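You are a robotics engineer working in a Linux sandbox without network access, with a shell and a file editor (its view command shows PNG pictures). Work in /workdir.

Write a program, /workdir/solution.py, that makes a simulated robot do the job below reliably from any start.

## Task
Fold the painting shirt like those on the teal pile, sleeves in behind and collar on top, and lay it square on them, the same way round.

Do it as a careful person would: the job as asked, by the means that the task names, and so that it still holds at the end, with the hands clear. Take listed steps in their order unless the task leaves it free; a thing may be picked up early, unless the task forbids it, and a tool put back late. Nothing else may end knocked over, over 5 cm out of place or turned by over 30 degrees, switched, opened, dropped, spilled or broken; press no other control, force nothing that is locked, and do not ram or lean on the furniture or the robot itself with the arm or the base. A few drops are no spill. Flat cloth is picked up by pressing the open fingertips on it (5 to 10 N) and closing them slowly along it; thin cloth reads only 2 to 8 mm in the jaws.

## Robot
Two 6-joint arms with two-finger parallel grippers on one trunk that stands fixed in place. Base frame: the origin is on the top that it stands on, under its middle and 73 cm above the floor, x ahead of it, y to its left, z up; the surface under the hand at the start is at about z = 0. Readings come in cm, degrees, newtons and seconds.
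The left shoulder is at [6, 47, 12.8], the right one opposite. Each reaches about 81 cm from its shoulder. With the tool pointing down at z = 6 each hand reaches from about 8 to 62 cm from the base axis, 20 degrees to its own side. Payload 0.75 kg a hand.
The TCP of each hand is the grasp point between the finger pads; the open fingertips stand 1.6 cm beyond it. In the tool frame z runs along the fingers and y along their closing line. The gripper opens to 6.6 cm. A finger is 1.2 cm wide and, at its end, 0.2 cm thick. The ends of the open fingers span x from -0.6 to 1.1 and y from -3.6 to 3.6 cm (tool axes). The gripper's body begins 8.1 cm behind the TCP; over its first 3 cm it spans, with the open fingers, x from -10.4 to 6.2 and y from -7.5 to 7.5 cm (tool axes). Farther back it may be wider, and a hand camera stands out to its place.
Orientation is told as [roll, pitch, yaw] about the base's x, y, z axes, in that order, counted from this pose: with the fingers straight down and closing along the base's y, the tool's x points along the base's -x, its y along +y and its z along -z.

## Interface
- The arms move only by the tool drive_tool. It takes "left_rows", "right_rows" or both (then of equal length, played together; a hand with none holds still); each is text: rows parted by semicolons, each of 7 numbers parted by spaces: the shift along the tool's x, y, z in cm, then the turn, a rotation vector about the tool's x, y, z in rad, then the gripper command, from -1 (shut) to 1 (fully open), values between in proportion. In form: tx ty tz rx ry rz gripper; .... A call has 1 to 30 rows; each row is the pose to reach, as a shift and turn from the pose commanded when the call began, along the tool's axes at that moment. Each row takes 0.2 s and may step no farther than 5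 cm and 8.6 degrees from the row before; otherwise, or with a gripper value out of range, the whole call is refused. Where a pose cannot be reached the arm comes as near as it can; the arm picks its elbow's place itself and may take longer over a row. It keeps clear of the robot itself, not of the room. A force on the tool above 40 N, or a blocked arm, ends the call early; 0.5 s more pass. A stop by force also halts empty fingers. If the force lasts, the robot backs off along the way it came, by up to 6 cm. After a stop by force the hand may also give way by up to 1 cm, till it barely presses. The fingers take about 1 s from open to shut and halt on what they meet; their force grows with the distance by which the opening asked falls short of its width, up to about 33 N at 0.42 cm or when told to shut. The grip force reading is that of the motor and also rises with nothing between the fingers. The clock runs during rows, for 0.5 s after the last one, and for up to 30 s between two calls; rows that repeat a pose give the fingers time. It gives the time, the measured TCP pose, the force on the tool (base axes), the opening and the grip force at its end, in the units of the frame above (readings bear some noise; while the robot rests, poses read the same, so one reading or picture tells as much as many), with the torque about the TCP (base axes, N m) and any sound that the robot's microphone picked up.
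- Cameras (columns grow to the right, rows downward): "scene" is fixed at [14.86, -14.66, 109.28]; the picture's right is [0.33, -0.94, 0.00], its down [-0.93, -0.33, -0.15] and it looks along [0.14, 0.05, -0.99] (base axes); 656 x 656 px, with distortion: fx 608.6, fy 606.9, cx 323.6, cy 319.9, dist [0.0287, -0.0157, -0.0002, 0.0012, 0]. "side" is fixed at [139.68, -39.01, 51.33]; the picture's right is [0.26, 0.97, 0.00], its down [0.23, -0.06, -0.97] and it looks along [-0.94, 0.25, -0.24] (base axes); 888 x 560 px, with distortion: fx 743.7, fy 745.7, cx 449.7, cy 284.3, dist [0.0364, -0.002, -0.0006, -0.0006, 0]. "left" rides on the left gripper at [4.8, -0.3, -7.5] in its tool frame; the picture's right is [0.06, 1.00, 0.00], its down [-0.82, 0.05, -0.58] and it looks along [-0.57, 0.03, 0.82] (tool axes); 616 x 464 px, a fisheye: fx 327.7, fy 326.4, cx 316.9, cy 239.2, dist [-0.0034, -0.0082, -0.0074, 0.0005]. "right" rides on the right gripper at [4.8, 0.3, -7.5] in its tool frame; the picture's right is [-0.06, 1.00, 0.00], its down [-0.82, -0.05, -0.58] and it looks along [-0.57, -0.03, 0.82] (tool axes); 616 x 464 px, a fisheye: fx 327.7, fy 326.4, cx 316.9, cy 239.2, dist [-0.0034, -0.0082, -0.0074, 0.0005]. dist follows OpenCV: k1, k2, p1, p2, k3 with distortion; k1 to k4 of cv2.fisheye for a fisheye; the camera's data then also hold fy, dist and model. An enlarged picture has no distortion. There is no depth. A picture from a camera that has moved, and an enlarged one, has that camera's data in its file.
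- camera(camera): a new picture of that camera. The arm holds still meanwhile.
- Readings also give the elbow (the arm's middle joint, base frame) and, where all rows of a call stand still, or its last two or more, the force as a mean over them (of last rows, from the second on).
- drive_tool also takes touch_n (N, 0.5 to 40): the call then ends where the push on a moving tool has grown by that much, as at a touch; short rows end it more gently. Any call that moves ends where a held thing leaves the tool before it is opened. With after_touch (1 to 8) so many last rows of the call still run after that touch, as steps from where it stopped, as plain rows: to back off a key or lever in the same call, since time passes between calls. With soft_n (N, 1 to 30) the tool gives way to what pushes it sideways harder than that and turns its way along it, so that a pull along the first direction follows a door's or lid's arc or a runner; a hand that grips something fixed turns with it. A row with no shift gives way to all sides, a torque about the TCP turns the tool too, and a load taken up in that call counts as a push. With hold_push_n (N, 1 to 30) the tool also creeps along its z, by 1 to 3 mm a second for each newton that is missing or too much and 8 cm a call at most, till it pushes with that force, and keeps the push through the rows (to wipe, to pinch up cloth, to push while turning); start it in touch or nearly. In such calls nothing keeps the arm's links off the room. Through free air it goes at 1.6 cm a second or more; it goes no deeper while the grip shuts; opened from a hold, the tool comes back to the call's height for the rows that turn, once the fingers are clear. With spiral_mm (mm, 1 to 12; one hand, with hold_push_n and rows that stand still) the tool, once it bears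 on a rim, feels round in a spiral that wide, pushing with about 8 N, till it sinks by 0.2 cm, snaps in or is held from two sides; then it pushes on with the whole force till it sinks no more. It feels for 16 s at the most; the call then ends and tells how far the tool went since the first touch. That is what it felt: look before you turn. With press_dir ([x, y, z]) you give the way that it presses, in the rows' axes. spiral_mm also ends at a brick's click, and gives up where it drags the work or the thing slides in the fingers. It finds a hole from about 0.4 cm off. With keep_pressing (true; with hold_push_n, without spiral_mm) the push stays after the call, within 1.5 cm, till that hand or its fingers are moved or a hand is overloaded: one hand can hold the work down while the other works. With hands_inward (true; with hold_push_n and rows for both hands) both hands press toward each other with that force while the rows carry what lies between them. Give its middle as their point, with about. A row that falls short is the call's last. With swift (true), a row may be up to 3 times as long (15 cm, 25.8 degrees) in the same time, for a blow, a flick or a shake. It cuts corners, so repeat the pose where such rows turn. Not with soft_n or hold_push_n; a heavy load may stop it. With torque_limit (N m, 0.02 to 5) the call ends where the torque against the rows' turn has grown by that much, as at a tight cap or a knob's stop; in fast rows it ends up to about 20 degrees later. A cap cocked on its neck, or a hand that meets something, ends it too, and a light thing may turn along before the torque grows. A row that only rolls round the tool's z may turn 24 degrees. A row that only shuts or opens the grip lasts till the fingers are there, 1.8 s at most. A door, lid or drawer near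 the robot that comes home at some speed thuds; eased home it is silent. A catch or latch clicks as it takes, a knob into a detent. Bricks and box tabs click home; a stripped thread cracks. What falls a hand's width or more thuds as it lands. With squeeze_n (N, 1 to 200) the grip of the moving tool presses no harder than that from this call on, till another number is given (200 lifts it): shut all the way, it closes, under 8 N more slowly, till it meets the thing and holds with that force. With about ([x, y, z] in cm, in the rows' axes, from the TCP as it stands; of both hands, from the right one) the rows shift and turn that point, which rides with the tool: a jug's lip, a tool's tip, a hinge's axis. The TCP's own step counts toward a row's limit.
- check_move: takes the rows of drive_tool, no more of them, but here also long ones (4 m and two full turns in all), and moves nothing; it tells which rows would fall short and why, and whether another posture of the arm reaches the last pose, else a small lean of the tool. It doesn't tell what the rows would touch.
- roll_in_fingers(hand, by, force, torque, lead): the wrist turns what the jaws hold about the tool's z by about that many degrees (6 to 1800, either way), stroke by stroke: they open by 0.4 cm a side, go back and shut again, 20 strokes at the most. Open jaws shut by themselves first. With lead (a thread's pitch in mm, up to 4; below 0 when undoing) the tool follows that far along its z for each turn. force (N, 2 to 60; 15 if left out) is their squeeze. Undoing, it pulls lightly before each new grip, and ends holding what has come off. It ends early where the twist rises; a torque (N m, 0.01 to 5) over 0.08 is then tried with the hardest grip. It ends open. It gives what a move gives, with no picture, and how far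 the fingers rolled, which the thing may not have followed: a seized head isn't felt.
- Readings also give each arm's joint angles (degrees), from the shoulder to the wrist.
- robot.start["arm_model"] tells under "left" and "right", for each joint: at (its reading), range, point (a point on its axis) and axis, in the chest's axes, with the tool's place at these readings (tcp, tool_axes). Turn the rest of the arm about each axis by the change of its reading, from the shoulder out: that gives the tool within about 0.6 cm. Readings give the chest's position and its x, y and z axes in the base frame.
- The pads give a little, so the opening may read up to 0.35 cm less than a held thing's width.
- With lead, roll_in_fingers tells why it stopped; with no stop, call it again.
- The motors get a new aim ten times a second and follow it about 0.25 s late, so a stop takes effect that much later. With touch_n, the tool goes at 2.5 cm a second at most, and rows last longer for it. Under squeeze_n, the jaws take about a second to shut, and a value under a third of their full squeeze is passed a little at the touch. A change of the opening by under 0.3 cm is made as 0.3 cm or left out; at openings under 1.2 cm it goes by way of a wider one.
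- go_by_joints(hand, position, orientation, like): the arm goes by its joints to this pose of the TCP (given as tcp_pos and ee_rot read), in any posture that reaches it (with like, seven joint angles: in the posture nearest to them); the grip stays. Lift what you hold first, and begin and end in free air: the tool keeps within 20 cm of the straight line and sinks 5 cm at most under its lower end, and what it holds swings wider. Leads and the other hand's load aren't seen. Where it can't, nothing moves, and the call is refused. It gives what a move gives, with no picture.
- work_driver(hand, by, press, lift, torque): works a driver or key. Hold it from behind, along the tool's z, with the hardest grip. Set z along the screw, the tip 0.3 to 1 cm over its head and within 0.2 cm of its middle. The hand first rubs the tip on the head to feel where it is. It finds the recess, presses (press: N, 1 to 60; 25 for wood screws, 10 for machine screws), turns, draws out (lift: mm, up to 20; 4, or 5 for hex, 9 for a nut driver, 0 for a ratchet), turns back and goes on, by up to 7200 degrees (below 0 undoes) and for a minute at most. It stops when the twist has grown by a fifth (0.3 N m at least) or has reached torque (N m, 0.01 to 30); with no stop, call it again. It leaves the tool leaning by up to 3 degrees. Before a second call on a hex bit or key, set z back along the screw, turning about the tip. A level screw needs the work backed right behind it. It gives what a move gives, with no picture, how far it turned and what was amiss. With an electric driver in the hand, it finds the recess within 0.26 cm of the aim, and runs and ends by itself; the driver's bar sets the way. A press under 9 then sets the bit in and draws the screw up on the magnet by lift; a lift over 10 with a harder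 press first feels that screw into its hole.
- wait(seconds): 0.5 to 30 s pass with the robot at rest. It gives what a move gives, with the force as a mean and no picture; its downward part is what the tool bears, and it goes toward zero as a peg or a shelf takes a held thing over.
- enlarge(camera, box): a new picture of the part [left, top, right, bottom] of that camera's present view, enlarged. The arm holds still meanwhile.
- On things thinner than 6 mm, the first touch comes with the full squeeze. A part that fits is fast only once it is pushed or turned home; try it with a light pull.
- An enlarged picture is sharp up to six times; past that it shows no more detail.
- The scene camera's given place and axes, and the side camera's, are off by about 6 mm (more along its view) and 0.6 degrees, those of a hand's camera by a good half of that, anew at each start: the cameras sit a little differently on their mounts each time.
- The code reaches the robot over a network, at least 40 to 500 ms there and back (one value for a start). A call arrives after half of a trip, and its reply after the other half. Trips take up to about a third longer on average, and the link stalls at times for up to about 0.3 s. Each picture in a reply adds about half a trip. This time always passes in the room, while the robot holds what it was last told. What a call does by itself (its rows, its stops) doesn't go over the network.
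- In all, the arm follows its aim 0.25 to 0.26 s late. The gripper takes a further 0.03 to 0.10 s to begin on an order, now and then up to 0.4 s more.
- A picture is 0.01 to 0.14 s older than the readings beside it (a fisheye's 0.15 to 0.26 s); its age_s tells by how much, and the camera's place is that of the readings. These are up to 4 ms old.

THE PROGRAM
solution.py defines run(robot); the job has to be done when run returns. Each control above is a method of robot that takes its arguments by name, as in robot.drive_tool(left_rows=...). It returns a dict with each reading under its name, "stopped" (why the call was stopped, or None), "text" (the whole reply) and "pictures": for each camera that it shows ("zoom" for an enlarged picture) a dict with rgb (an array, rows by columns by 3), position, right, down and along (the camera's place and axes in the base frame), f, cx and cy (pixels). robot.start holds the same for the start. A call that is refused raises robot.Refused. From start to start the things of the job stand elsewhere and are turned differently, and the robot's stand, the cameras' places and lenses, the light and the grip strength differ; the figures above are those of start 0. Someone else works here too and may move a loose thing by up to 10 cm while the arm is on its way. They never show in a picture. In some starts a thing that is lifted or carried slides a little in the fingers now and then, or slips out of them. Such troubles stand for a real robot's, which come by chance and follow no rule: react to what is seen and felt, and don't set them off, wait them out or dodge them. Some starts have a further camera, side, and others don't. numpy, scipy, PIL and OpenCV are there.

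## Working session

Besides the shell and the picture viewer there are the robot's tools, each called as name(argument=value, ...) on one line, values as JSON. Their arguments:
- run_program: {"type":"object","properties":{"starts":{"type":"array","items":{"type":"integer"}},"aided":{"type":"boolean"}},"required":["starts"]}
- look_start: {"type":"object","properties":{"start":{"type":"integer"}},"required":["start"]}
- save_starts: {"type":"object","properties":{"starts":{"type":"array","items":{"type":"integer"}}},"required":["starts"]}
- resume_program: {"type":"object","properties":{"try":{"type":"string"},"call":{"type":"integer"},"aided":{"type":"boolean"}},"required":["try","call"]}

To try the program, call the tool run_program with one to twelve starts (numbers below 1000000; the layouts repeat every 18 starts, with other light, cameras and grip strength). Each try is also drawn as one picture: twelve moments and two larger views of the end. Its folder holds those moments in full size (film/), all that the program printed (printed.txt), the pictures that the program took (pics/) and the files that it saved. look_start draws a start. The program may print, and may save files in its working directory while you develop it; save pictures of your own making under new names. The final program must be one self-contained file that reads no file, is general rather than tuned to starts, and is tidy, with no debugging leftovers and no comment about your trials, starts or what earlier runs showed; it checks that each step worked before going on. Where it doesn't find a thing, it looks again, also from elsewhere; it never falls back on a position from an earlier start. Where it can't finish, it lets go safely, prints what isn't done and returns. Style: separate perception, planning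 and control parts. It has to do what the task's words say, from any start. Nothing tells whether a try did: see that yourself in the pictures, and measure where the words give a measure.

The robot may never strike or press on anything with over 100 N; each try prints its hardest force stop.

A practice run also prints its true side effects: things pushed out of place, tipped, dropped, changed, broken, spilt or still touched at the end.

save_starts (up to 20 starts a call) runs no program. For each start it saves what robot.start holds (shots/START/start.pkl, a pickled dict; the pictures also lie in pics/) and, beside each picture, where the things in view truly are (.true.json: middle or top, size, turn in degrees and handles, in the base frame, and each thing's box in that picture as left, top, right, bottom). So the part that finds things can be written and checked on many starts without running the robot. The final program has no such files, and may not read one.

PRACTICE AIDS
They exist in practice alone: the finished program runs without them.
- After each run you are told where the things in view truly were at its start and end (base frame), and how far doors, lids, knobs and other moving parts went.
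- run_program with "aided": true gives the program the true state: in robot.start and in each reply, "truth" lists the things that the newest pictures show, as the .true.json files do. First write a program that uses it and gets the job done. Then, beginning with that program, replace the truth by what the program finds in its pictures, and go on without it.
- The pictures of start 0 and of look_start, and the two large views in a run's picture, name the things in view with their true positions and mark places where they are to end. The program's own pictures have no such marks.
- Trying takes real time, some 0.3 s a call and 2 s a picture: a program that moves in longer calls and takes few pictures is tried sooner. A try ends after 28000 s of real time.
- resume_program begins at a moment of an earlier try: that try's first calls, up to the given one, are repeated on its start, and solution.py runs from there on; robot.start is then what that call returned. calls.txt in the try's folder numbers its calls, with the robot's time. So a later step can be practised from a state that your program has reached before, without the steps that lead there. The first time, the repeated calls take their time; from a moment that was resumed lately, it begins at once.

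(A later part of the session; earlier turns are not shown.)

run_program(starts=[24,25,26,27,28,29,30,31,32,33,34,35], aided=true)

```text
start 24: the program ran to its end; ended at 679 s after 350 calls; force stops 10, the hardest at 53 N; side effects: none; picture: runs/057_start24/film.png
truly, at the start (base frame, cm): teal painting shirt middle [27.3, 27.1, 3.2], its own corners (two of the hem, then the upper outer ends) [[19.9, 29.9, 0.1], [26.9, 27.7, 0.1], [27.9, 16.1, 0.1], [25.4, 36.4, 0.1]], the middle of its top edge [34.1, 21.7, 0.5], 20% lying open; folded teal shirt middle [41.0, 52.1, 3.1], turned 99.0 degrees; folded teal shirt middle [39.9, 51.0, 1.0], turned 96.0 degrees
truly, at the end (base frame, cm): teal painting shirt middle [26.3, 10.5, 0.7], its own corners (two of the hem, then the upper outer ends) [[46.6, 16.1, 1.3], [48.9, -2.5, 0.2], [22.8, 1.8, 2.0], [21.3, 19.5, 3.7]], the middle of its top edge [7.4, 9.0, 0.2], 74% lying open; folded teal shirt middle [43.2, 50.6, 3.1], turned 95.0 degrees; folded teal shirt middle [42.1, 50.4, 1.0], turned 95.0 degrees
Pushing anew: stopped in row 26 (left hand): the force on the tool passed its limit at 40 N (the readings are from after the stop); the commanded pose is now the measured one
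Pushing anew: stopped in row 9 (left hand): the force on the tool passed its limit at 40 N (the readings are from after the stop); the commanded pose is now the measured one
Pushing anew: stopped in row 8 (left hand): the force on the tool passed its limit at 40 N (the readings are from after the stop); the commanded pose is now the measured one
Pushing anew: stopped in row 9 (left hand): the force on the tool passed its limit at 40 N (the readings are from after the stop); the commanded pose is now the measured one
Pushing anew: stopped in row 7 (left hand): the force on the tool passed its limit at 40 N (the readings are from after the stop); the commanded pose is now the measured one
Pushing anew: stopped in row 8 (left hand): the force on the tool passed its limit at 40 N (the readings are from after the stop); the commanded pose is now the measured one
Pushing anew: stopped in row 9 (left hand): the force on the tool passed its limit at 40 N (the readings are from after the stop); the commanded pose is now the measured one
Pushing anew: stopped in row 9 (left hand): the force on the tool passed its limit at 40 N (the readings are from after the stop); the commanded pose is now the measured one
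Pushing anew: stopped in row 3 (left hand): the force on the tool passed its limit at 53 N (the readings are from after the stop); the commanded pose is now the measured one
This attempt has failed: the pile doesn't go where it is pushed
Pushing anew: stopped in row 21 (right hand): the force on the tool passed its limit at 40 N (the readings are from after the stop); the commanded pose is now the measured one
Spreading anew: the left hand can't reach [ 5.6 -7.3  0. ]
Spreading anew: the left hand can't reach [ 5.6 -7.2  0. ]
This attempt has failed: it found no way there; nothing moved
EXC KeyboardInterrupt()

start 25: the program ran to its end; ended at 575 s after 312 calls; force stops 0; side effects: smock is still touched; picture: runs/057_start25/film.png
truly, at the start (base frame, cm): teal painting shirt middle [34.7, 10.2, 3.2], its own corners (two of the hem, then the upper outer ends) [[27.2, 13.0, 0.1], [34.2, 10.8, 0.1], [35.2, -0.8, 0.1], [32.8, 19.5, 0.1]], the middle of its top edge [41.4, 4.8, 0.5], 20% lying open; folded teal shirt middle [32.5, 35.8, 3.1], turned 82.0 degrees; folded teal shirt middle [31.5, 36.2, 1.0], turned 79.0 degrees
truly, at the end (base frame, cm): teal painting shirt middle [42.8, -2.1, 27.5], its own corners (two of the hem, then the upper outer ends) [[48.3, 11.0, 6.2], [46.7, -16.1, 5.9], [42.4, -18.6, 32.7], [38.1, 8.1, 32.9]], the middle of its top edge [39.6, -2.6, 44.2], 17% lying open
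This attempt has failed: it found no way there; nothing moved
This attempt has failed: the first side isn't folded well (askew)
Spreading anew: the jaws took too little cloth
EXC KeyboardInterrupt()

start 26: the program ran to its end; ended at 694 s after 384 calls; force stops 9, the hardest at 62 N; side effects: none; picture: runs/057_start26/film.png
truly, at the start (base frame, cm): teal painting shirt middle [22.6, 19.9, 3.2], its own corners (two of the hem, then the upper outer ends) [[14.7, 19.4, 0.1], [21.9, 20.3, 0.1], [27.7, 10.2, 0.1], [17.0, 27.5, 0.1]], the middle of its top edge [31.0, 17.8, 0.5], 20% lying open; folded teal shirt middle [38.3, 40.7, 3.1], turned 94.0 degrees; folded teal shirt middle [37.1, 40.1, 1.0], turned 91.0 degrees
truly, at the end (base frame, cm): teal painting shirt middle [27.4, -7.3, 0.7], its own corners (two of the hem, then the upper outer ends) [[43.3, 12.2, 1.0], [16.9, 15.4, 0.4], [16.7, -8.6, 3.1], [45.0, -21.6, 1.1]], the middle of its top edge [21.4, -20.1, 0.2], 73% lying open; folded teal shirt middle [38.7, 39.6, 3.1], turned 84.0 degrees; folded teal shirt middle [38.7, 40.1, 1.0], turned 84.0 degrees
Pushing anew: stopped in row 18 (left hand): the force on the tool passed its limit at 40 N (the readings are from after the stop); the commanded pose is now the measured one
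Pushing anew: stopped in row 8 (left hand): the force on the tool passed its limit at 40 N (the readings are from after the stop); the commanded pose is now the measured one
Pushing anew: stopped in row 3 (left hand): the force on the tool passed its limit at 40 N (the readings are from after the stop); the commanded pose is now the measured one
Pushing anew: stopped in row 9 (left hand): the force on the tool passed its limit at 40 N (the readings are from after the stop); the commanded pose is now the measured one
Pushing anew: stopped in row 8 (left hand): the force on the tool passed its limit at 40 N (the readings are from after the stop); the commanded pose is now the measured one
Pushing anew: stopped in row 3 (left hand): the force on the tool passed its limit at 62 N (the readings are from after the stop); the commanded pose is now the measured one
Pushing anew: stopped in row 3 (left hand): the force on the tool passed its limit at 47 N (the readings are from after the stop); the commanded pose is now the measured one
Pushing anew: stopped in row 4 (left hand): the force on the tool passed its limit at 56 N (the readings are from after the stop); the commanded pose is now the measured one
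Pushing anew: stopped in row 5 (left hand): the force on the tool passed its limit at 47 N (the readings are from after the stop); the commanded pose is now the measured one
This attempt has failed: the pile doesn't go where it is pushed
Spreading anew: the left hand can't reach [  6.1 -13.3   0. ]
Spreading anew: the left hand can't reach [  6.1 -13.3   0. ]
Spreading anew: the right hand can't reach [32.1 14.2  0. ]
Spreading anew: the right hand can't reach [32.2 14.1  0. ]
Spreading anew: the right hand can't reach [33.8 13.3  0. ]
Spreading anew: the right hand can't reach [33.8 13.2  0. ]
Spreading anew: the left hand can't reach [ 19.9 -17.6   0. ]
Spreading anew: the right hand can't reach [36.3 11.5  0. ]
EXC KeyboardInterrupt()

start 27: the program ran to its end; ended at 658 s after 381 calls; force stops 9, the hardest at 60 N; side effects: none; picture: runs/057_start27/film.png
truly, at the start (base frame, cm): teal painting shirt middle [27.6, 25.2, 3.2], its own corners (two of the hem, then the upper outer ends) [[19.8, 23.6, 0.1], [26.8, 25.4, 0.1], [33.9, 16.1, 0.1], [21.0, 32.0, 0.1]], the middle of its top edge [36.2, 24.1, 0.5], 20% lying open; folded teal shirt middle [38.9, 50.9, 3.1], turned 66.0 degrees; folded teal shirt middle [38.0, 50.5, 1.0], turned 63.0 degrees
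truly, at the end (base frame, cm): teal painting shirt middle [25.7, -4.0, 1.2], its own corners (two of the hem, then the upper outer ends) [[39.5, 14.5, 0.7], [11.3, 10.4, 0.5], [17.6, -5.8, 1.3], [43.2, -18.8, 2.1]], the middle of its top edge [21.2, -16.9, 0.2], 65% lying open; folded teal shirt middle [39.7, 49.1, 3.1], turned 58.0 degrees; folded teal shirt middle [39.1, 49.2, 1.0], turned 58.0 degrees
Pushing anew: stopped in row 9 (left hand): the force on the tool passed its limit at 40 N (the readings are from after the stop); the commanded pose is now the measured one
Pushing anew: stopped in row 9 (left hand): the force on the tool passed its limit at 40 N (the readings are from after the stop); the commanded pose is now the measured one
Pushing anew: stopped in row 3 (left hand): the force on the tool passed its limit at 49 N (the readings are from after the stop); the commanded pose is now the measured one
Pushing anew: stopped in row 9 (left hand): the force on the tool passed its limit at 40 N (the readings are from after the stop); the commanded pose is now the measured one
Pushing anew: stopped in row 3 (left hand): the force on the tool passed its limit at 56 N (the readings are from after the stop); the commanded pose is now the measured one
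Pushing anew: stopped in row 3 (left hand): the force on the tool passed its limit at 60 N (the readings are from after the stop); the commanded pose is now the measured one
Pushing anew: stopped in row 3 (left hand): the force on the tool passed its limit at 52 N (the readings are from after the stop); the commanded pose is now the measured one
Pushing anew: stopped in row 4 (left hand): the force on the tool passed its limit at 53 N (the readings are from after the stop); the commanded pose is now the measured one
Pushing anew: stopped in row 6 (left hand): the force on the tool passed its limit at 58 N (the readings are from after the stop); the commanded pose is now the measured one
This attempt has failed: the pile doesn't go where it is pushed
Spreading anew: the left hand can't reach [  6.6 -11.4   0. ]
Spreading anew: the left hand can't reach [  6.6 -11.4   0. ]
This attempt has failed: it found no way there; nothing moved
Spreading anew: the left hand can't reach [ 8.3 -8.2  0. ]
Spreading anew: the left hand can't reach [ 8.3 -8.2  0. ]
Spreading anew: the left hand can't reach [ 12.  -10.5   0. ]
Spreading anew: the left hand can't reach [ 12.1 -10.5   0. ]
Spreading anew: the left hand can't reach [ 13.3 -10.9   0. ]
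EXC KeyboardInterrupt()

start 28: the program ran to its end; ended at 657 s after 343 calls; force stops 10, the hardest at 59 N; side effects: smock is still touched; picture: runs/057_start28/film.png
truly, at the start (base frame, cm): teal painting shirt middle [19.6, 10.9, 3.2], its own corners (two of the hem, then the upper outer ends) [[12.2, 13.8, 0.1], [19.1, 11.5, 0.1], [19.9, -0.1, 0.1], [17.8, 20.2, 0.1]], the middle of its top edge [26.2, 5.4, 0.5], 21% lying open; folded teal shirt middle [32.5, 46.0, 3.1], turned 92.0 degrees; folded teal shirt middle [31.5, 45.6, 1.0], turned 89.0 degrees
truly, at the end (base frame, cm): teal painting shirt middle [27.5, 1.9, 0.5], its own corners (two of the hem, then the upper outer ends) [[49.0, 19.0, -1.2], [48.9, -12.5, -1.8], [20.1, -16.2, 0.1], [17.6, 14.1, 0.1]], the middle of its top edge [9.1, 0.5, 0.2], 84% lying open; folded teal shirt middle [30.8, 43.6, 1.0], turned 93.0 degrees; folded teal shirt middle [32.3, 43.8, 3.1], turned 93.0 degrees
Pushing anew: stopped in row 23 (left hand): the force on the tool passed its limit at 59 N (the readings are from after the stop); the commanded pose is now the measured one
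Pushing anew: stopped in row 4 (left hand): the force on the tool passed its limit at 44 N (the readings are from after the stop); the commanded pose is now the measured one
Pushing anew: stopped in row 7 (left hand): the force on the tool passed its limit at 40 N (the readings are from after the stop); the commanded pose is now the measured one
Pushing anew: stopped in row 7 (left hand): the force on the tool passed its limit at 40 N (the readings are from after the stop); the commanded pose is now the measured one
Pushing anew: stopped in row 9 (left hand): the force on the tool passed its limit at 40 N (the readings are from after the stop); the commanded pose is now the measured one
Pushing anew: stopped in row 8 (left hand): the force on the tool passed its limit at 57 N (the readings are from after the stop); the commanded pose is now the measured one
Pushing anew: stopped in row 10 (left hand): the force on the tool passed its limit at 47 N (the readings are from after the stop); the commanded pose is now the measured one
Pushing anew: stopped in row 10 (left hand): the force on the tool passed its limit at 55 N (the readings are from after the stop); the commanded pose is now the measured one
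Pushing anew: stopped in row 13 (left hand): the force on the tool passed its limit at 45 N (the readings are from after the stop); the commanded pose is now the measured one
Pushing anew: stopped in row 12 (left hand): the force on the tool passed its limit at 40 N (the readings are from after the stop); the commanded pose is now the measured one
This attempt has failed: the pile doesn't go where it is pushed
Spreading anew: the left hand can't reach [  4.4 -10.8   0. ]
Spreading anew: the left hand can't reach [  4.4 -10.8   0. ]
EXC KeyboardInterrupt()

start 29: the program ran to its end; ended at 678 s after 437 calls; force stops 13, the hardest at 62 N; side effects: smock is still touched; picture: runs/057_start29/film.png
truly, at the start (base frame, cm): teal painting shirt middle [23.2, 17.7, 3.2], its own corners (two of the hem, then the upper outer ends) [[15.4, 19.3, 0.1], [22.7, 18.2, 0.1], [25.5, 6.9, 0.1], [19.9, 26.5, 0.1]], the middle of its top edge [30.8, 13.4, 0.5], 20% lying open; folded teal shirt middle [32.1, 39.4, 3.1], turned 110.0 degrees; folded teal shirt middle [31.2, 38.5, 1.0], turned 107.0 degrees
truly, at the end (base frame, cm): teal painting shirt middle [26.4, -7.9, 0.9], its own corners (two of the hem, then the upper outer ends) [[41.4, 10.5, 0.7], [12.5, 12.3, 0.9], [20.6, -8.8, 3.5], [42.4, -20.7, 0.1]], the middle of its top edge [18.5, -26.3, 2.6], 67% lying open; folded teal shirt middle [32.1, 39.4, 3.1], turned 110.0 degrees; folded teal shirt middle [31.2, 38.5, 1.0], turned 107.0 degrees
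Pushing anew: stopped in row 6 (left hand): the force on the tool passed its limit at 50 N (the readings are from after the stop); the commanded pose is now the measured one
Pushing anew: stopped in row 5 (left hand): the arm was blocked (hand on something outside); the commanded pose is now the measured one
Pushing anew: stopped in row 5 (left hand): the arm was blocked; the commanded pose is now the measured one
Pushing anew: stopped in row 5 (left hand): the arm was blocked; the commanded pose is now the measured one
Pushing anew: stopped in row 3 (left hand): the force on the tool passed its limit at 44 N (the readings are from after the stop); the commanded pose is now the measured one
Pushing anew: stopped in row 2 (left hand): the force on the tool passed its limit at 50 N (the readings are from after the stop); the commanded pose is now the measured one
Pushing anew: stopped in row 2 (left hand): the force on the tool passed its limit at 45 N (the readings are from after the stop); the commanded pose is now the measured one
Pushing anew: stopped in row 2 (left hand): the force on the tool passed its limit at 48 N (the readings are from after the stop); the commanded pose is now the measured one
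Pushing anew: stopped in row 3 (left hand): the force on the tool passed its limit at 62 N (the readings are from after the stop); the commanded pose is now the measured one
Pushing anew: stopped in row 2 (left hand): the force on the tool passed its limit at 49 N (the readings are from after the stop); the commanded pose is now the measured one
This attempt has failed: the pile doesn't go where it is pushed
Spreading anew: the left hand can't reach [  7.  -12.9   0. ]
Spreading anew: the left hand can't reach [  7. -13.   0.]
Spreading anew: the left hand can't reach [ 37.  -19.9   0. ]
Spreading anew: the left hand can't reach [ 37.2 -19.8   0. ]
Spreading anew: the left hand can't reach [ 17.8 -16.4   0. ]
Spreading anew: the left hand can't reach [ 17.7 -16.4   0. ]
EXC KeyboardInterrupt()

start 30: the program ran to its end; ended at 691 s after 408 calls; force stops 10, the hardest at 49 N; side effects: smock is still touched; picture: runs/057_start30/film.png
truly, at the start (base frame, cm): teal painting shirt middle [28.2, 23.0, 3.2], its own corners (two of the hem, then the upper outer ends) [[20.3, 23.6, 0.1], [27.6, 23.4, 0.1], [31.7, 12.5, 0.1], [23.9, 31.4, 0.1]], the middle of its top edge [36.2, 19.6, 0.5], 21% lying open; folded teal shirt middle [33.6, 43.0, 3.1], turned 65.0 degrees; folded teal shirt middle [32.7, 42.5, 1.0], turned 63.0 degrees
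truly, at the end (base frame, cm): teal painting shirt middle [45.3, 3.0, 28.7], its own corners (two of the hem, then the upper outer ends) [[46.4, 12.7, 40.1], [44.0, -13.5, 46.4], [44.2, -13.5, 12.3], [43.6, 13.0, 21.2]], the middle of its top edge [44.9, 9.1, 11.2], 16% lying open
Pushing anew: stopped in row 28 (left hand): the force on the tool passed its limit at 40 N (the readings are from after the stop); the commanded pose is now the measured one
Pushing anew: stopped in row 4 (left hand): the force on the tool passed its limit at 40 N (the readings are from after the stop); the commanded pose is now the measured one
Pushing anew: stopped in row 5 (left hand): the force on the tool passed its limit at 40 N (the readings are from after the stop); the commanded pose is now the measured one
Pushing anew: stopped in row 8 (left hand): the force on the tool passed its limit at 49 N (the readings are from after the stop); the commanded pose is now the measured one
Pushing anew: stopped in row 10 (left hand): the force on the tool passed its limit at 49 N (the readings are from after the stop); the commanded pose is now the measured one
Pushing anew: stopped in row 13 (left hand): the force on the tool passed its limit at 40 N (the readings are from after the stop); the commanded pose is now the measured one
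Pushing anew: stopped in row 14 (left hand): the force on the tool passed its limit at 40 N (the readings are from after the stop); the commanded pose is now the measured one
Pushing anew: stopped in row 27 (left hand): the force on the tool passed its limit at 40 N (the readings are from after the stop); the commanded pose is now the measured one
Pushing anew: stopped in row 7 (left hand): the force on the tool passed its limit at 42 N (the readings are from after the stop); the commanded pose is now the measured one
Pushing anew: stopped in row 9 (left hand): the force on the tool passed its limit at 40 N (the readings are from after the stop); the commanded pose is now the measured one
This attempt has failed: the pile doesn't go where it is pushed
Spreading anew: the left hand can't reach [ 6.9 -9.9  0. ]
Spreading anew: the left hand can't reach [  6.9 -10.    0. ]
EXC KeyboardInterrupt()

start 31: the program ran to its end; ended at 653 s after 359 calls; force stops 9, the hardest at 54 N; side effects: none; picture: runs/057_start31/film.png
truly, at the start (base frame, cm): teal painting shirt middle [21.2, 13.4, 3.2], its own corners (two of the hem, then the upper outer ends) [[13.4, 11.9, 0.1], [20.5, 13.6, 0.1], [27.3, 4.2, 0.1], [14.8, 20.3, 0.1]], the middle of its top edge [29.8, 12.2, 0.5], 20% lying open; folded teal shirt middle [30.4, 40.1, 3.1], turned 82.0 degrees; folded teal shirt middle [29.4, 40.5, 1.0], turned 79.0 degrees
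truly, at the end (base frame, cm): teal painting shirt middle [24.7, -8.5, 0.8], its own corners (two of the hem, then the upper outer ends) [[2.4, -23.3, 2.1], [30.1, -27.5, 0.2], [41.1, 6.2, 0.8], [29.7, -19.5, 1.5]], the middle of its top edge [26.0, 5.3, 1.0], 54% lying open; folded teal shirt middle [31.1, 38.8, 3.1], turned 80.0 degrees; folded teal shirt middle [30.0, 40.1, 1.0], turned 80.0 degrees
Pushing anew: stopped in row 21 (left hand): the force on the tool passed its limit at 46 N (the readings are from after the stop); the commanded pose is now the measured one
Pushing anew: stopped in row 5 (left hand): the force on the tool passed its limit at 40 N (the readings are from after the stop); the commanded pose is now the measured one
Pushing anew: stopped in row 8 (left hand): the force on the tool passed its limit at 54 N (the readings are from after the stop); the commanded pose is now the measured one
Pushing anew: stopped in row 9 (left hand): the force on the tool passed its limit at 40 N (the readings are from after the stop); the commanded pose is now the measured one
Pushing anew: stopped in row 13 (left hand): the force on the tool passed its limit at 43 N (the readings are from after the stop); the commanded pose is now the measured one
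Pushing anew: stopped in row 12 (left hand): the force on the tool passed its limit at 40 N (the readings are from after the stop); the commanded pose is now the measured one
Pushing anew: stopped in row 15 (left hand): the force on the tool passed its limit at 47 N (the readings are from after the stop); the commanded pose is now the measured one
Pushing anew: stopped in row 16 (left hand): the force on the tool passed its limit at 46 N (the readings are from after the stop); the commanded pose is now the measured one
Pushing anew: stopped in row 15 (left hand): the force on the tool passed its limit at 40 N (the readings are from after the stop); the commanded pose is now the measured one
Pushing anew: stopped in row 5 (left hand): the arm was blocked; the commanded pose is now the measured one
While letting go: stopped in row 3 (left hand): the arm was blocked; the commanded pose is now the measured one
This attempt has failed: the pile doesn't go where it is pushed
Spreading anew: the left hand can't reach [  6.4 -11.6   0. ]
Spreading anew: the left hand can't reach [  6.4 -11.6   0. ]
Spreading anew: stopped in row 13 (right hand): the held thing left the tool; the commanded pose is now the measured one
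EXC KeyboardInterrupt()

start 32: the program ran to its end; ended at 513 s after 242 calls; force stops 0; side effects: none; picture: runs/057_start32/film.png
truly, at the start (base frame, cm): teal painting shirt middle [30.6, 12.6, 3.2], its own corners (two of the hem, then the upper outer ends) [[22.9, 14.4, 0.1], [30.1, 13.1, 0.1], [32.7, 1.8, 0.1], [27.5, 21.5, 0.1]], the middle of its top edge [38.1, 8.1, 0.5], 21% lying open; folded teal shirt middle [34.8, 39.1, 3.1], turned 104.0 degrees; folded teal shirt middle [33.8, 37.8, 1.0], turned 101.0 degrees
truly, at the end (base frame, cm): teal painting shirt middle [38.3, 39.1, 5.5], its own corners (two of the hem, then the upper outer ends) [[31.4, 33.4, 6.7], [29.0, 48.4, 2.9], [34.4, 42.6, 4.7], [38.4, 37.3, 4.7]], the middle of its top edge [28.6, 35.3, 5.3], 29% lying open; folded teal shirt middle [38.1, 37.2, 3.1], turned 103.0 degrees; folded teal shirt middle [37.0, 36.7, 1.0], turned 103.0 degrees; scented lotus leaflet middle [9.3, 84.8, 8.3], turned 90.0 degrees

start 33: the program ran to its end; ended at 651 s after 375 calls; force stops 9, the hardest at 60 N; side effects: smock is still touched; picture: runs/057_start33/film.png
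truly, at the start (base frame, cm): teal painting shirt middle [32.7, 15.9, 3.2], its own corners (two of the hem, then the upper outer ends) [[24.8, 16.4, 0.1], [32.1, 16.3, 0.1], [36.4, 5.5, 0.1], [28.2, 24.2, 0.1]], the middle of its top edge [40.8, 12.6, 0.5], 21% lying open; folded teal shirt middle [34.2, 38.3, 3.1], turned 68.0 degrees; folded teal shirt middle [33.3, 37.8, 1.0], turned 65.0 degrees
truly, at the end (base frame, cm): teal painting shirt middle [24.4, -4.2, 1.0], its own corners (two of the hem, then the upper outer ends) [[28.0, 10.6, 0.1], [43.0, -5.5, 1.0], [22.4, -21.4, 1.4], [32.7, 3.4, 0.6]], the middle of its top edge [14.6, -13.4, 0.2], 49% lying open; folded teal shirt middle [34.4, 36.1, 3.1], turned 66.0 degrees; folded teal shirt middle [33.4, 36.3, 1.0], turned 65.0 degrees
Pushing anew: stopped in row 4 (left hand): the force on the tool passed its limit at 49 N (the readings are from after the stop); the commanded pose is now the measured one
Pushing anew: stopped in row 4 (left hand): the force on the tool passed its limit at 46 N (the readings are from after the stop); the commanded pose is now the measured one
Pushing anew: stopped in row 5 (left hand): the force on the tool passed its limit at 55 N (the readings are from after the stop); the commanded pose is now the measured one
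Pushing anew: stopped in row 5 (left hand): the force on the tool passed its limit at 48 N (the readings are from after the stop); the commanded pose is now the measured one
Pushing anew: stopped in row 6 (left hand): the force on the tool passed its limit at 47 N (the readings are from after the stop); the commanded pose is now the measured one
Pushing anew: stopped in row 7 (left hand): the force on the tool passed its limit at 60 N (the readings are from after the stop); the commanded pose is now the measured one
Pushing anew: stopped in row 11 (left hand): the force on the tool passed its limit at 57 N (the readings are from after the stop); the commanded pose is now the measured one
Pushing anew: stopped in row 14 (left hand): the force on the tool passed its limit at 40 N (the readings are from after the stop); the commanded pose is now the measured one
Pushing anew: stopped in row 15 (left hand): the force on the tool passed its limit at 44 N (the readings are from after the stop); the commanded pose is now the measured one
This attempt has failed: the pile doesn't go where it is pushed
Spreading anew: the left hand can't reach [  5.9 -12.    0. ]
Spreading anew: the left hand can't reach [  5.9 -12.    0. ]
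This attempt has failed: it found no way there; nothing moved
EXC KeyboardInterrupt()

start 34: the program ran to its end; ended at 647 s after 371 calls; force stops 10, the hardest at 62 N; side effects: smock is still touched; picture: runs/057_start34/film.png
truly, at the start (base frame, cm): teal painting shirt middle [16.4, 21.5, 3.2], its own corners (two of the hem, then the upper outer ends) [[8.6, 20.2, 0.1], [15.7, 21.8, 0.1], [22.3, 12.1, 0.1], [10.2, 28.6, 0.1]], the middle of its top edge [25.0, 20.0, 0.5], 21% lying open; folded teal shirt middle [31.2, 40.7, 3.1], turned 94.0 degrees; folded teal shirt middle [30.0, 40.1, 1.0], turned 91.0 degrees
truly, at the end (base frame, cm): teal painting shirt middle [32.5, -12.4, 1.6], its own corners (two of the hem, then the upper outer ends) [[20.8, -14.8, 0.5], [36.6, 7.4, 0.4], [51.0, -0.8, 1.3], [25.2, -30.2, 3.0]], the middle of its top edge [35.4, -15.6, 2.4], 47% lying open; folded teal shirt middle [32.3, 39.0, 3.1], turned 88.0 degrees; folded teal shirt middle [31.0, 39.5, 1.0], turned 87.0 degrees
Pushing anew: stopped in row 19 (left hand): the force on the tool passed its limit at 62 N (the readings are from after the stop); the commanded pose is now the measured one
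Pushing anew: stopped in row 4 (left hand): the force on the tool passed its limit at 46 N (the readings are from after the stop); the commanded pose is now the measured one
Pushing anew: stopped in row 4 (left hand): the force on the tool passed its limit at 46 N (the readings are from after the stop); the commanded pose is now the measured one
Pushing anew: stopped in row 5 (left hand): the force on the tool passed its limit at 54 N (the readings are from after the stop); the commanded pose is now the measured one
Pushing anew: stopped in row 6 (left hand): the force on the tool passed its limit at 47 N (the readings are from after the stop); the commanded pose is now the measured one
Pushing anew: stopped in row 7 (left hand): the force on the tool passed its limit at 46 N (the readings are from after the stop); the commanded pose is now the measured one
Pushing anew: stopped in row 7 (left hand): the force on the tool passed its limit at 48 N (the readings are from after the stop); the commanded pose is now the measured one
Pushing anew: stopped in row 7 (left hand): the force on the tool passed its limit at 40 N (the readings are from after the stop); the commanded pose is now the measured one
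Pushing anew: stopped in row 13 (left hand): the force on the tool passed its limit at 47 N (the readings are from after the stop); the commanded pose is now the measured one
Pushing anew: stopped in row 15 (left hand): the force on the tool passed its limit at 40 N (the readings are from after the stop); the commanded pose is now the measured one
This attempt has failed: the pile doesn't go where it is pushed
Spreading anew: the left hand can't reach [  5.9 -13.2   0. ]
Spreading anew: the left hand can't reach [  5.9 -13.3   0. ]
EXC KeyboardInterrupt()

start 35: the program ran to its end; ended at 640 s after 365 calls; force stops 10, the hardest at 60 N; side effects: none; picture: runs/057_start35/film.png
truly, at the start (base frame, cm): teal painting shirt middle [24.3, 17.4, 3.2], its own corners (two of the hem, then the upper outer ends) [[16.4, 16.9, 0.1], [23.6, 17.8, 0.1], [29.3, 7.6, 0.1], [18.7, 25.1, 0.1]], the middle of its top edge [32.7, 15.3, 0.5], 20% lying open; folded teal shirt middle [35.6, 45.5, 3.1], turned 89.0 degrees; folded teal shirt middle [34.6, 45.3, 1.0], turned 86.0 degrees
truly, at the end (base frame, cm): teal painting shirt middle [26.6, -3.6, 1.3], its own corners (two of the hem, then the upper outer ends) [[18.3, -2.9, 0.2], [28.9, 14.0, 0.2], [41.0, -9.5, 2.0], [14.2, -0.4, 0.7]], the middle of its top edge [24.7, -18.4, 1.8], 48% lying open; folded teal shirt middle [35.9, 43.5, 3.1], turned 97.0 degrees; folded teal shirt middle [34.4, 42.7, 1.0], turned 97.0 degrees
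Pushing anew: stopped in row 22 (left hand): the force on the tool passed its limit at 47 N (the readings are from after the stop); the commanded pose is now the measured one
Pushing anew: stopped in row 4 (left hand): the force on the tool passed its limit at 40 N (the readings are from after the stop); the commanded pose is now the measured one
Pushing anew: stopped in row 4 (left hand): the force on the tool passed its limit at 56 N (the readings are from after the stop); the commanded pose is now the measured one
Pushing anew: stopped in row 4 (left hand): the force on the tool passed its limit at 60 N (the readings are from after the stop); the commanded pose is now the measured one
Pushing anew: stopped in row 4 (left hand): the force on the tool passed its limit at 53 N (the readings are from after the stop); the commanded pose is now the measured one
Pushing anew: stopped in row 5 (left hand): the force on the tool passed its limit at 47 N (the readings are from after the stop); the commanded pose is now the measured one
Pushing anew: stopped in row 5 (left hand): the force on the tool passed its limit at 49 N (the readings are from after the stop); the commanded pose is now the measured one
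Pushing anew: stopped in row 6 (left hand): the force on the tool passed its limit at 40 N (the readings are from after the stop); the commanded pose is now the measured one
Pushing anew: stopped in row 5 (left hand): the force on the tool passed its limit at 40 N (the readings are from after the stop); the commanded pose is now the measured one
Pushing anew: stopped in row 12 (left hand): the force on the tool passed its limit at 47 N (the readings are from after the stop); the commanded pose is now the measured one
This attempt has failed: the pile doesn't go where it is pushed
Spreading anew: the left hand can't reach [  7.1 -11.2   0. ]
Spreading anew: the left hand can't reach [  7.2 -10.9   0. ]
Spreading anew: the jaws took too little cloth
EXC KeyboardInterrupt()
```

```bash
cd /workdir; sed -n '/== dock_pile/,$p' runs/057_start33/log.txt | grep "drive #\|table" | head -14 | cut -c1-150; echo; sed -n '/== dock_pile/,$p' runs/057_start32/log.txt | grep -v "^look\|wrist sh" | cut -c1-210 | head -90
```

```text
  table left ? [36.4,50.0,1.1] [-2.0,-21.0]
    drive #166 t299.6 n5  l tip[36.3,50.1,2.2] err[-0.1,0.1,0.1] F[3.0,1.0,4.0] o6.58 
    drive #167 t302.1 n9 4.0 l tip[36.2,50.1,0.6] err[-0.2,0.1,-1.5] F[2.0,0.0,4.0] o6.58 
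    drive #168 t307.5 n24 4.0 l tip[29.0,36.0,0.6] err[-0.1,-0.4,-1.5] F[6.0,-7.0,2.0] o6.58 
    drive #169 t308.7 n3  l tip[29.1,36.2,12.8] err[0.0,-0.2,-1.3] F[0.0,-1.0,-5.0] o6.58 
  table left ? [29.6,36.8,1.1] [8.0,-19.0]
    drive #173 t314.0 n5  l tip[29.6,36.8,2.2] err[-0.0,0.1,0.1] F[1.0,1.0,4.0] o6.58 
    drive #174 t316.4 n9 4.0 l tip[29.5,36.8,0.9] err[-0.2,0.0,-1.2] F[2.0,0.0,5.0] o6.58 
    drive #175 t317.7 n30 4.0 l tip[29.3,36.1,0.7] err[-1.8,22.8,-1.4] F[-0.0,2.0,9.0] o6.60 stopped in row 4 (left hand): the force on the tool passe
    drive #176 t319.4 n2  l tip[29.4,36.1,0.6] err[0.1,0.0,-0.0] F[3.0,1.0,3.0] o3.98 r tip[30.2,-48.0,27.4] err[0.2,0.0,-0.6] F[1.0,0.0,2.0] o3.98 
    drive #177 t320.8 n4  l tip[29.6,36.0,9.9] err[0.3,-0.1,0.2] F[0.0,-1.0,-6.0] o3.98 
  table left ? [29.4,38.8,1.1] [8.0,-19.0]
    drive #181 t326.3 n5  l tip[29.4,38.8,2.1] err[-0.0,0.1,0.0] F[1.0,1.0,5.0] o6.58 
    drive #182 t328.7 n9 4.0 l tip[29.4,38.8,0.9] err[-0.1,0.1,-1.2] F[1.0,0.0,6.0] o6.58 

== dock_pile #177 t382 real 1988
stack [35.7,38.5,15.0] true ['[33.8,37.8,11.0]', '[34.8,39.1,14.0]']
pushes l20 w-90 s0 l16 t-30 c2.3 ->[35.8,22.2,-14.7] | l20 w-90 s0 l20 t46 c-2.9 ->[38.5,2.5,31.6]
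  table left ? [34.7,51.5,1.1] [11.0,-18.0]
    drive #180 t387.8 n5  l tip[34.5,51.5,2.1] err[-0.2,0.1,0.0] F[1.0,1.0,4.0] o6.57 
    drive #181 t390.6 n9 4.0 l tip[34.5,51.5,1.0] err[-0.1,0.1,-1.1] F[-1.0,2.0,16.0] o6.61 
    drive #182 t396.3 n24 4.0 l tip[40.4,33.4,1.1] err[-0.8,-0.5,-1.0] F[-9.0,-4.0,5.0] o6.57 
    drive #183 t397.8 n3  l tip[41.2,33.9,13.5] err[0.1,-0.0,-0.6] F[-2.0,0.0,-6.0] o6.57 
stack [36.1,23.2,-14.7] true ['[34.6,24.5,-17.0]', '[35.2,23.8,-16.0]']
pushes l20 w-90 s0 l21 t46 c-2.9 ->[39.3,3.1,31.6]
  table left ? [36.5,36.2,1.1] [1.0,-21.0]
    drive #187 t405.0 n5  l tip[36.5,36.2,2.1] err[-0.1,0.0,-0.0] F[3.0,-1.0,3.0] o6.57 
    drive #188 t407.8 n9 4.0 l tip[36.4,36.2,1.0] err[-0.1,0.0,-1.1] F[-1.0,2.0,14.0] o6.57 
    drive #189 t414.8 n30 4.0 l tip[30.4,12.2,0.8] err[0.3,-0.2,-1.3] F[7.0,-10.0,4.0] o6.57 
    drive #190 t416.5 n3  l tip[30.3,12.5,13.2] err[0.1,-0.0,-0.8] F[-1.0,1.0,-4.0] o6.57 
stack [39.7,3.3,30.5] true ['[38.0,4.1,29.0]', '[38.7,4.0,30.0]']
== lay_on_pile #192 t419 real 2032
box [15.3,-14.1,35.6] [22.2,19.0] out 0.8 ['[38.0,4.1,29.0]', '[38.7,4.0,30.0]']
PACKET [15.3,-14.1,35.6] [22.3,19.0] flower [4.9,-0.3] length 0.26 width 0.02 sticking out 0.56 hollow 0.50 fold 0.03 off the middle 0.14 ridges 0.43 creased flower 0.81
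CHECK the folded shirt isn't neat length 0.26 width 0.02 sticking out 0.56 hollow 0.50 fold 0.03 off the middle 0.14 ridges 0.43 creased flower 0.81
    drive #196 t428.1 n5  l tip[20.4,-2.0,4.3] err[0.1,0.2,-0.2] F[0.0,-2.0,4.0] o6.57 r tip[28.1,-13.3,4.5] err[-0.1,-0.2,0.0] F[2.0,0.0,3.0] o6.54 
  shift [-0.5,1.75]
  shift [-1.0,1.25]
    drive #199 t430.8 n2  l tip[20.4,-2.1,3.1] err[0.1,0.0,0.1] F[4.0,-9.0,-2.0] o4.98 r tip[28.2,-13.4,3.0] err[0.0,-0.2,-0.0] F[2.0,2.0,4.0] o4.94 
    drive #200 t432.1 n1  l tip[20.3,-2.1,1.7] err[0.0,0.2,-0.1] F[1.0,-2.0,3.0] o4.98 r tip[28.1,-13.1,1.9] err[0.0,-0.1,0.1] F[3.0,1.0,5.0] o4.98 
    drive #201 t434.6 n8 8.0 l tip[20.3,-2.4,1.0] err[0.1,-0.1,-0.8] F[0.0,-1.0,12.0] o4.98 
    drive #202 t436.4 n4 8.0 l tip[18.3,-2.9,0.8] err[0.5,-0.2,-1.0] F[3.0,-3.0,10.0] o0.38 
  pinched l[17.9,-2.9,1.0] want[17.9,-2.7] lean[5.0,-25.0] o0.38
    drive #203 t438.9 n8 8.0 r tip[28.1,-12.9,1.5] err[0.0,0.0,-0.3] F[1.0,-1.0,13.0] o4.98 
    drive #204 t440.7 n4 8.0 r tip[26.4,-14.1,1.5] err[0.3,0.3,-0.3] F[9.0,8.0,9.0] o0.46 
  pinched r[26.1,-14.4,1.5] want[26.1,-14.6] lean[-16.0,23.0] o0.46
    drive #205 t444.1 n12  l tip[31.3,8.0,14.6] err[-0.0,-0.1,-0.4] F[-1.0,-0.0,-7.0] o0.19 r tip[38.8,-4.8,14.8] err[-0.2,0.2,-0.2] F[-11.0,-11.0,-5.0] o0.42 
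CLIMB 3 [31.3,8.0,14.6] ['[38.0,4.1,29.0]', '[38.7,4.0,30.0]'] REL mid[-9.8,1.2] hem[[-16.6,-2.6],[-13.0,12.5]] cuffs[[-11.1,5.4],[-8.7,-0.6]] neck[-18.2,0.5] top15.7
    drive #208 t447.6 n5  l tip[38.2,12.2,11.8] err[-0.2,0.0,-0.7] F[1.0,-1.0,4.0] o0.19 r tip[45.7,-1.0,12.3] err[-0.2,-0.1,-0.1] F[2.0,3.0,4.0] o0.42 
CLIMB 5 [38.2,12.2,11.8] ['[38.0,4.1,29.0]', '[38.7,4.0,30.0]'] REL mid[-4.0,1.4] hem[[-11.8,-2.5],[-10.4,12.4]] cuffs[[-5.9,5.6],[-3.0,-0.4]] neck[-14.2,0.2] top13.2
    drive #211 t450.9 n4  l tip[41.4,14.1,7.1] err[-0.2,0.0,-0.7] F[2.0,-2.0,4.0] o0.19 r tip[49.1,1.1,7.9] err[-0.1,0.1,0.1] F[2.0,3.0,3.0] o0.42 
CLIMB 7 [41.4,14.1,7.1] ['[38.0,4.1,29.0]', '[38.7,4.0,30.0]'] REL mid[-1.2,1.6] hem[[-9.4,-2.5],[-8.1,12.8]] cuffs[[-3.8,5.8],[-0.8,-0.2]] neck[-12.2,0.5] top8.8
    drive #216 t455.4 n3  l tip[42.9,15.1,4.9] err[-0.5,-0.1,-0.6] F[-4.0,1.0,6.0] o0.19 r tip[50.8,2.1,5.8] err[-0.2,0.0,0.3] F[-13.0,-12.0,3.0] o0.46 
    drive #217 t456.6 n1  l tip[43.6,15.0,5.0] err[-0.2,-0.2,-0.5] F[-9.0,6.0,2.0] o0.19 r tip[51.1,2.3,5.8] err[-0.1,0.2,0.3] F[-14.0,-13.0,1.0] o0.46 
    drive #218 t458.1 n2  l tip[45.0,15.9,4.9] err[-0.1,-0.1,-0.6] F[-9.0,5.0,-0.0] o3.00 r tip[52.4,3.1,5.9] err[-0.1,0.3,0.4] F[-16.0,-15.0,2.0] o3.00 
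    drive #219 t460.4 n7  l tip[46.3,16.6,14.2] err[-0.0,-0.2,-0.3] F[-0.0,0.0,-6.0] o3.00 r tip[53.7,3.8,14.4] err[-0.1,0.2,-0.1] F[14.0,12.0,1.0] o3.00 
ONPILE [2.0,1.7,-2.2] REL mid[0.7,1.8] hem[[-7.1,-2.3],[-6.1,12.9]] cuffs[[-2.2,6.0],[0.4,-0.0]] neck[-9.4,0.2] top8.2 ['[38.1,4.2,28.0]', '[38.8,4.1,29.0]']
box [39.0,4.6,31.2] [21.4,19.9] out 1.5 ['[38.1,4.2,28.0]', '[38.8,4.1,29.0]']
PACKET [38.9,4.6,31.2] [21.5,19.9] flower [6.9,-0.3] length 0.58 width 0.41 sticking out 1.03 hollow 0.58 fold 1.07 off the middle 0.14 ridges 0.11 creased flower 0.96
CHECK the shirt doesn't lie neatly on the pile short of the fold -1.62 sticking out 0.79 length 0.58 width 0.41 ridges 0.11 creased flower 0.96
== return_pile #222 real 2404
    drive #224 t469.9 n1  r tip[26.4,-12.7,38.8] err[0.0,0.1,-0.5] F[0.0,0.0,2.0] o6.61 
laid REL mid[0.7,1.8] hem[[-7.1,-2.3],[-6.1,12.9]] cuffs[[-2.2,6.0],[0.4,-0.0]] neck[-9.4,0.2] top8.2
box [39.0,4.6,31.5] [21.4,19.9] out 1.6 ['[38.1,4.2,28.0]', '[38.8,4.1,29.0]']
pushes r20 w90 s0 l18 t-43 c3.1 ->[36.0,21.9,-11.7] | l20 w90 s0 l17 t27 c-2.1 ->[35.7,38.5,15.0]
  table right ? [43.0,-7.9,1.1] [-6.0,20.0]
    drive #230 t479.0 n5  r tip[43.0,-8.1,2.1] err[-0.0,-0.2,-0.0] F[2.0,1.0,4.0] o6.61 
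    drive #231 t481.8 n9 4.0 r tip[43.0,-8.0,1.1] err[0.0,-0.1,-1.0] F[4.0,2.0,8.0] o6.57 
    drive #232 t488.7 n30 4.0 r tip[30.8,10.4,1.1] err[0.5,0.3,-1.0] F[9.0,21.0,8.0] o6.57 
    drive #233 t490.3 n3  r tip[30.6,10.1,12.4] err[0.2,0.0,-1.6] F[-3.0,-7.0,-4.0] o6.61 
box [38.7,21.1,-14.7] [21.4,20.0] out 1.0 ['[36.8,20.6,-17.0]', '[37.6,20.1,-17.0]']
pushes l20 w90 s1 l18 t37 c-2.7 ->[37.2,38.5,22.0]
  table left ? [38.0,8.1,1.1] [11.0,18.0]
    drive #237 t498.7 n5  l tip[37.8,8.1,2.1] err[-0.2,0.0,-0.0] F[2.0,-2.0,4.0] o6.57 
    drive #238 t501.5 n9 4.0 l tip[37.8,8.1,0.7] err[-0.2,0.0,-1.4] F[2.0,-6.0,11.0] o6.57 
    drive #239 t507.4 n24 4.0 l tip[44.0,28.3,0.7] err[-0.4,0.6,-1.4] F[-10.0,8.0,2.0] o6.61 
    drive #240 t509.0 n3  l tip[44.4,27.7,13.2] err[0.0,-0.1,-1.0] F[-1.0,0.0,-5.0] o6.57 
box [38.5,38.3,16.0] [21.2,19.9] out 0.8 ['[37.0,36.7,13.0]', '[38.1,37.2,13.0]']
FINAL REL mid[0.6,1.8] hem[[-7.4,-2.2],[-6.3,13.0]] cuffs[[-2.4,6.1],[0.3,0.0]] neck[-9.7,0.3] top8.1 [38.5,38.3,16.0] home [35.7,38.5,15.0]
END #242 real 2587
```

```bash
cd /workdir && for s in 24 25 26 27 28 29 30 31 32 33 34 35; do echo "## $s $(sed '/== dock_pile/q' runs/057_start$s/log.txt | grep '^== \|^-- \|PRINT' | awk '/PRINT/{printf "[%s] ", substr($0,7,60); next} {printf "%s ", $2}')  $(grep -m1 '== dock_pile' runs/057_start$s/log.txt)"; sed '/== dock_pile/q' runs/057_start$s/log.txt | grep "^PACKET" | cut -c1-190; done
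```

```text
## 24 run seek_collar lay_out lay_out fold_side slide fold_side slide fold_in_half turn_packet dock_pile   == dock_pile #163 t325 real 1837
PACKET [38.8,1.2,-178.8] [21.0,19.8] flower [4.2,-1.1] length 0.79 width 0.35 sticking out 0.39 hollow 0.35 fold 0.03 off the middle 0.55 ridges 0.23 creased flower 0.76
PACKET [14.4,-10.7,20.6] [20.8,19.5] flower [4.7,-0.8] length 0.87 width 0.24 sticking out 0.37 hollow 0.42 fold 0.24 off the middle 0.40 ridges 0.59 creased flower 0.80
## 25 run seek_collar lay_out lay_out lay_out lay_out lay_out lay_out lay_out lay_out fold_side slide [This attempt has failed: it found no way there; nothing move] let_go run fold_side slide fold_side [This attempt has failed: the first side isn't folded well (a] let_go run slide lay_out [Spreading anew: the jaws took too little cloth] let_go lay_out lay_out lay_out [EXC KeyboardInterrupt()]   
## 26 run seek_collar lay_out fold_side slide fold_side slide fold_in_half turn_packet dock_pile   == dock_pile #144 t276 real 1591
PACKET [40.9,3.4,179.1] [22.1,18.9] flower [2.8,0.2] length 0.33 width 0.02 sticking out 0.27 hollow 0.53 fold 0.93 off the middle 0.12 ridges 0.65 creased flower 0.78
PACKET [15.5,-13.7,31.7] [22.4,19.0] flower [4.2,-0.0] length 0.19 width 0.02 sticking out 0.32 hollow 0.60 fold 0.37 off the middle 0.02 ridges 0.71 creased flower 0.79
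## 27 run seek_collar lay_out slide lay_out fold_side slide fold_side slide fold_in_half turn_packet dock_pile   == dock_pile #172 t316 real 1830
PACKET [39.6,2.5,-178.1] [21.6,18.5] flower [4.2,-0.2] length 0.54 width 0.17 sticking out 0.39 hollow 0.42 fold 0.17 off the middle 0.08 ridges 0.80 creased flower 0.70
PACKET [15.7,-12.1,32.3] [21.9,18.2] flower [5.1,-0.0] length 0.41 width 0.28 sticking out 0.39 hollow 0.39 fold 0.15 off the middle 0.02 ridges 0.40 creased flower 0.83
## 28 run seek_collar lay_out lay_out fold_side slide fold_side slide fold_in_half turn_packet dock_pile   == dock_pile #163 t321 real 1858
PACKET [39.8,2.0,-176.8] [20.1,18.8] flower [3.2,-0.1] length 1.16 width 0.03 sticking out 0.23 hollow 0.55 fold 0.31 off the middle 0.07 ridges 0.10 creased flower 0.74
PACKET [13.8,-13.0,26.8] [22.3,19.0] flower [4.6,-0.2] length 0.24 width 0.02 sticking out 0.27 hollow 0.51 fold 0.18 off the middle 0.12 ridges 0.38 creased flower 0.78
## 29 run seek_collar lay_out lay_out fold_side slide fold_side slide fold_in_half turn_packet dock_pile   == dock_pile #196 t326 real 1789
PACKET [38.1,4.2,-175.4] [21.4,21.1] flower [4.3,0.7] length 0.65 width 0.92 sticking out 0.39 hollow 0.68 fold 0.10 off the middle 0.37 ridges 0.71 creased flower 0.72
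PACKET [16.4,-14.0,32.7] [21.6,21.1] flower [4.8,1.1] length 0.55 width 0.90 sticking out 0.37 hollow 0.70 fold 0.12 off the middle 0.55 ridges 1.16 creased flower 0.86
## 30 run seek_collar lay_out lay_out fold_side slide fold_side slide fold_in_half turn_packet dock_pile   == dock_pile #163 t287 real 1661
PACKET [37.8,2.4,-174.7] [21.3,18.5] flower [4.5,0.3] length 0.68 width 0.17 sticking out 0.41 hollow 0.59 fold 0.05 off the middle 0.16 ridges 0.16 creased flower 0.74
PACKET [15.4,-12.0,26.7] [21.7,18.3] flower [5.1,0.6] length 0.51 width 0.24 sticking out 0.31 hollow 0.62 fold 0.23 off the middle 0.32 ridges 0.17 creased flower 0.82
## 31 run seek_collar lay_out lay_out fold_side slide fold_side slide fold_in_half turn_packet dock_pile   == dock_pile #163 t303 real 1802
PACKET [39.5,2.5,-178.2] [21.2,19.0] flower [4.0,0.3] length 0.70 width 0.03 sticking out 0.29 hollow 0.39 fold 0.20 off the middle 0.13 ridges 0.23 creased flower 0.74
PACKET [15.9,-13.2,31.6] [21.4,19.1] flower [4.8,0.4] length 0.62 width 0.08 sticking out 0.25 hollow 0.41 fold 0.13 off the middle 0.19 ridges 0.42 creased flower 0.78
## 32 run seek_collar lay_out slide lay_out fold_side slide fold_side slide fold_in_half turn_packet dock_pile   == dock_pile #177 t382 real 1988
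PACKET [40.2,3.4,176.9] [22.0,19.6] flower [3.7,-0.6] length 0.38 width 0.28 sticking out 0.20 hollow 0.52 fold 0.49 off the middle 0.28 ridges 0.06 creased flower 0.65
PACKET [15.2,-14.1,35.6] [22.3,19.0] flower [4.9,-0.3] length 0.26 width 0.02 sticking out 0.53 hollow 0.52 fold 0.02 off the middle 0.14 ridges 0.44 creased flower 0.81
## 33 run seek_collar lay_out lay_out fold_side slide fold_side slide fold_in_half turn_packet dock_pile   == dock_pile #163 t295 real 1736
PACKET [39.9,3.1,-175.9] [21.1,19.3] flower [3.4,-0.7] length 0.75 width 0.16 sticking out 0.30 hollow 0.65 fold 0.41 off the middle 0.33 ridges 0.53 creased flower 0.80
PACKET [14.6,-12.6,32.7] [22.2,19.2] flower [5.1,-0.7] length 0.30 width 0.14 sticking out 0.33 hollow 0.56 fold 0.09 off the middle 0.34 ridges 1.14 creased flower 0.92
## 34 run seek_collar lay_out lay_out lay_out fold_side slide fold_side slide fold_in_half turn_packet dock_pile   == dock_pile #190 t344 real 1989
PACKET [39.9,3.8,-175.2] [21.8,20.5] flower [3.9,0.7] length 0.46 width 0.65 sticking out 0.36 hollow 0.63 fold 0.35 off the middle 0.36 ridges 0.82 creased flower 0.68
PACKET [14.8,-13.6,32.7] [22.0,20.1] flower [4.5,0.2] length 0.37 width 0.49 sticking out 0.38 hollow 0.64 fold 0.13 off the middle 0.12 ridges 0.59 creased flower 0.89
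## 35 run seek_collar lay_out lay_out fold_side slide fold_side slide fold_in_half turn_packet dock_pile   == dock_pile #163 t303 real 1839
PACKET [39.3,4.1,-177.9] [21.1,19.0] flower [4.4,-0.3] length 0.74 width 0.06 sticking out 0.22 hollow 0.48 fold 0.01 off the middle 0.13 ridges 0.53 creased flower 0.73
PACKET [15.2,-13.8,24.7] [21.7,18.7] flower [5.3,-0.0] length 0.50 width 0.10 sticking out 0.37 hollow 0.55 fold 0.28 off the middle 0.01 ridges 0.57 creased flower 0.78
```

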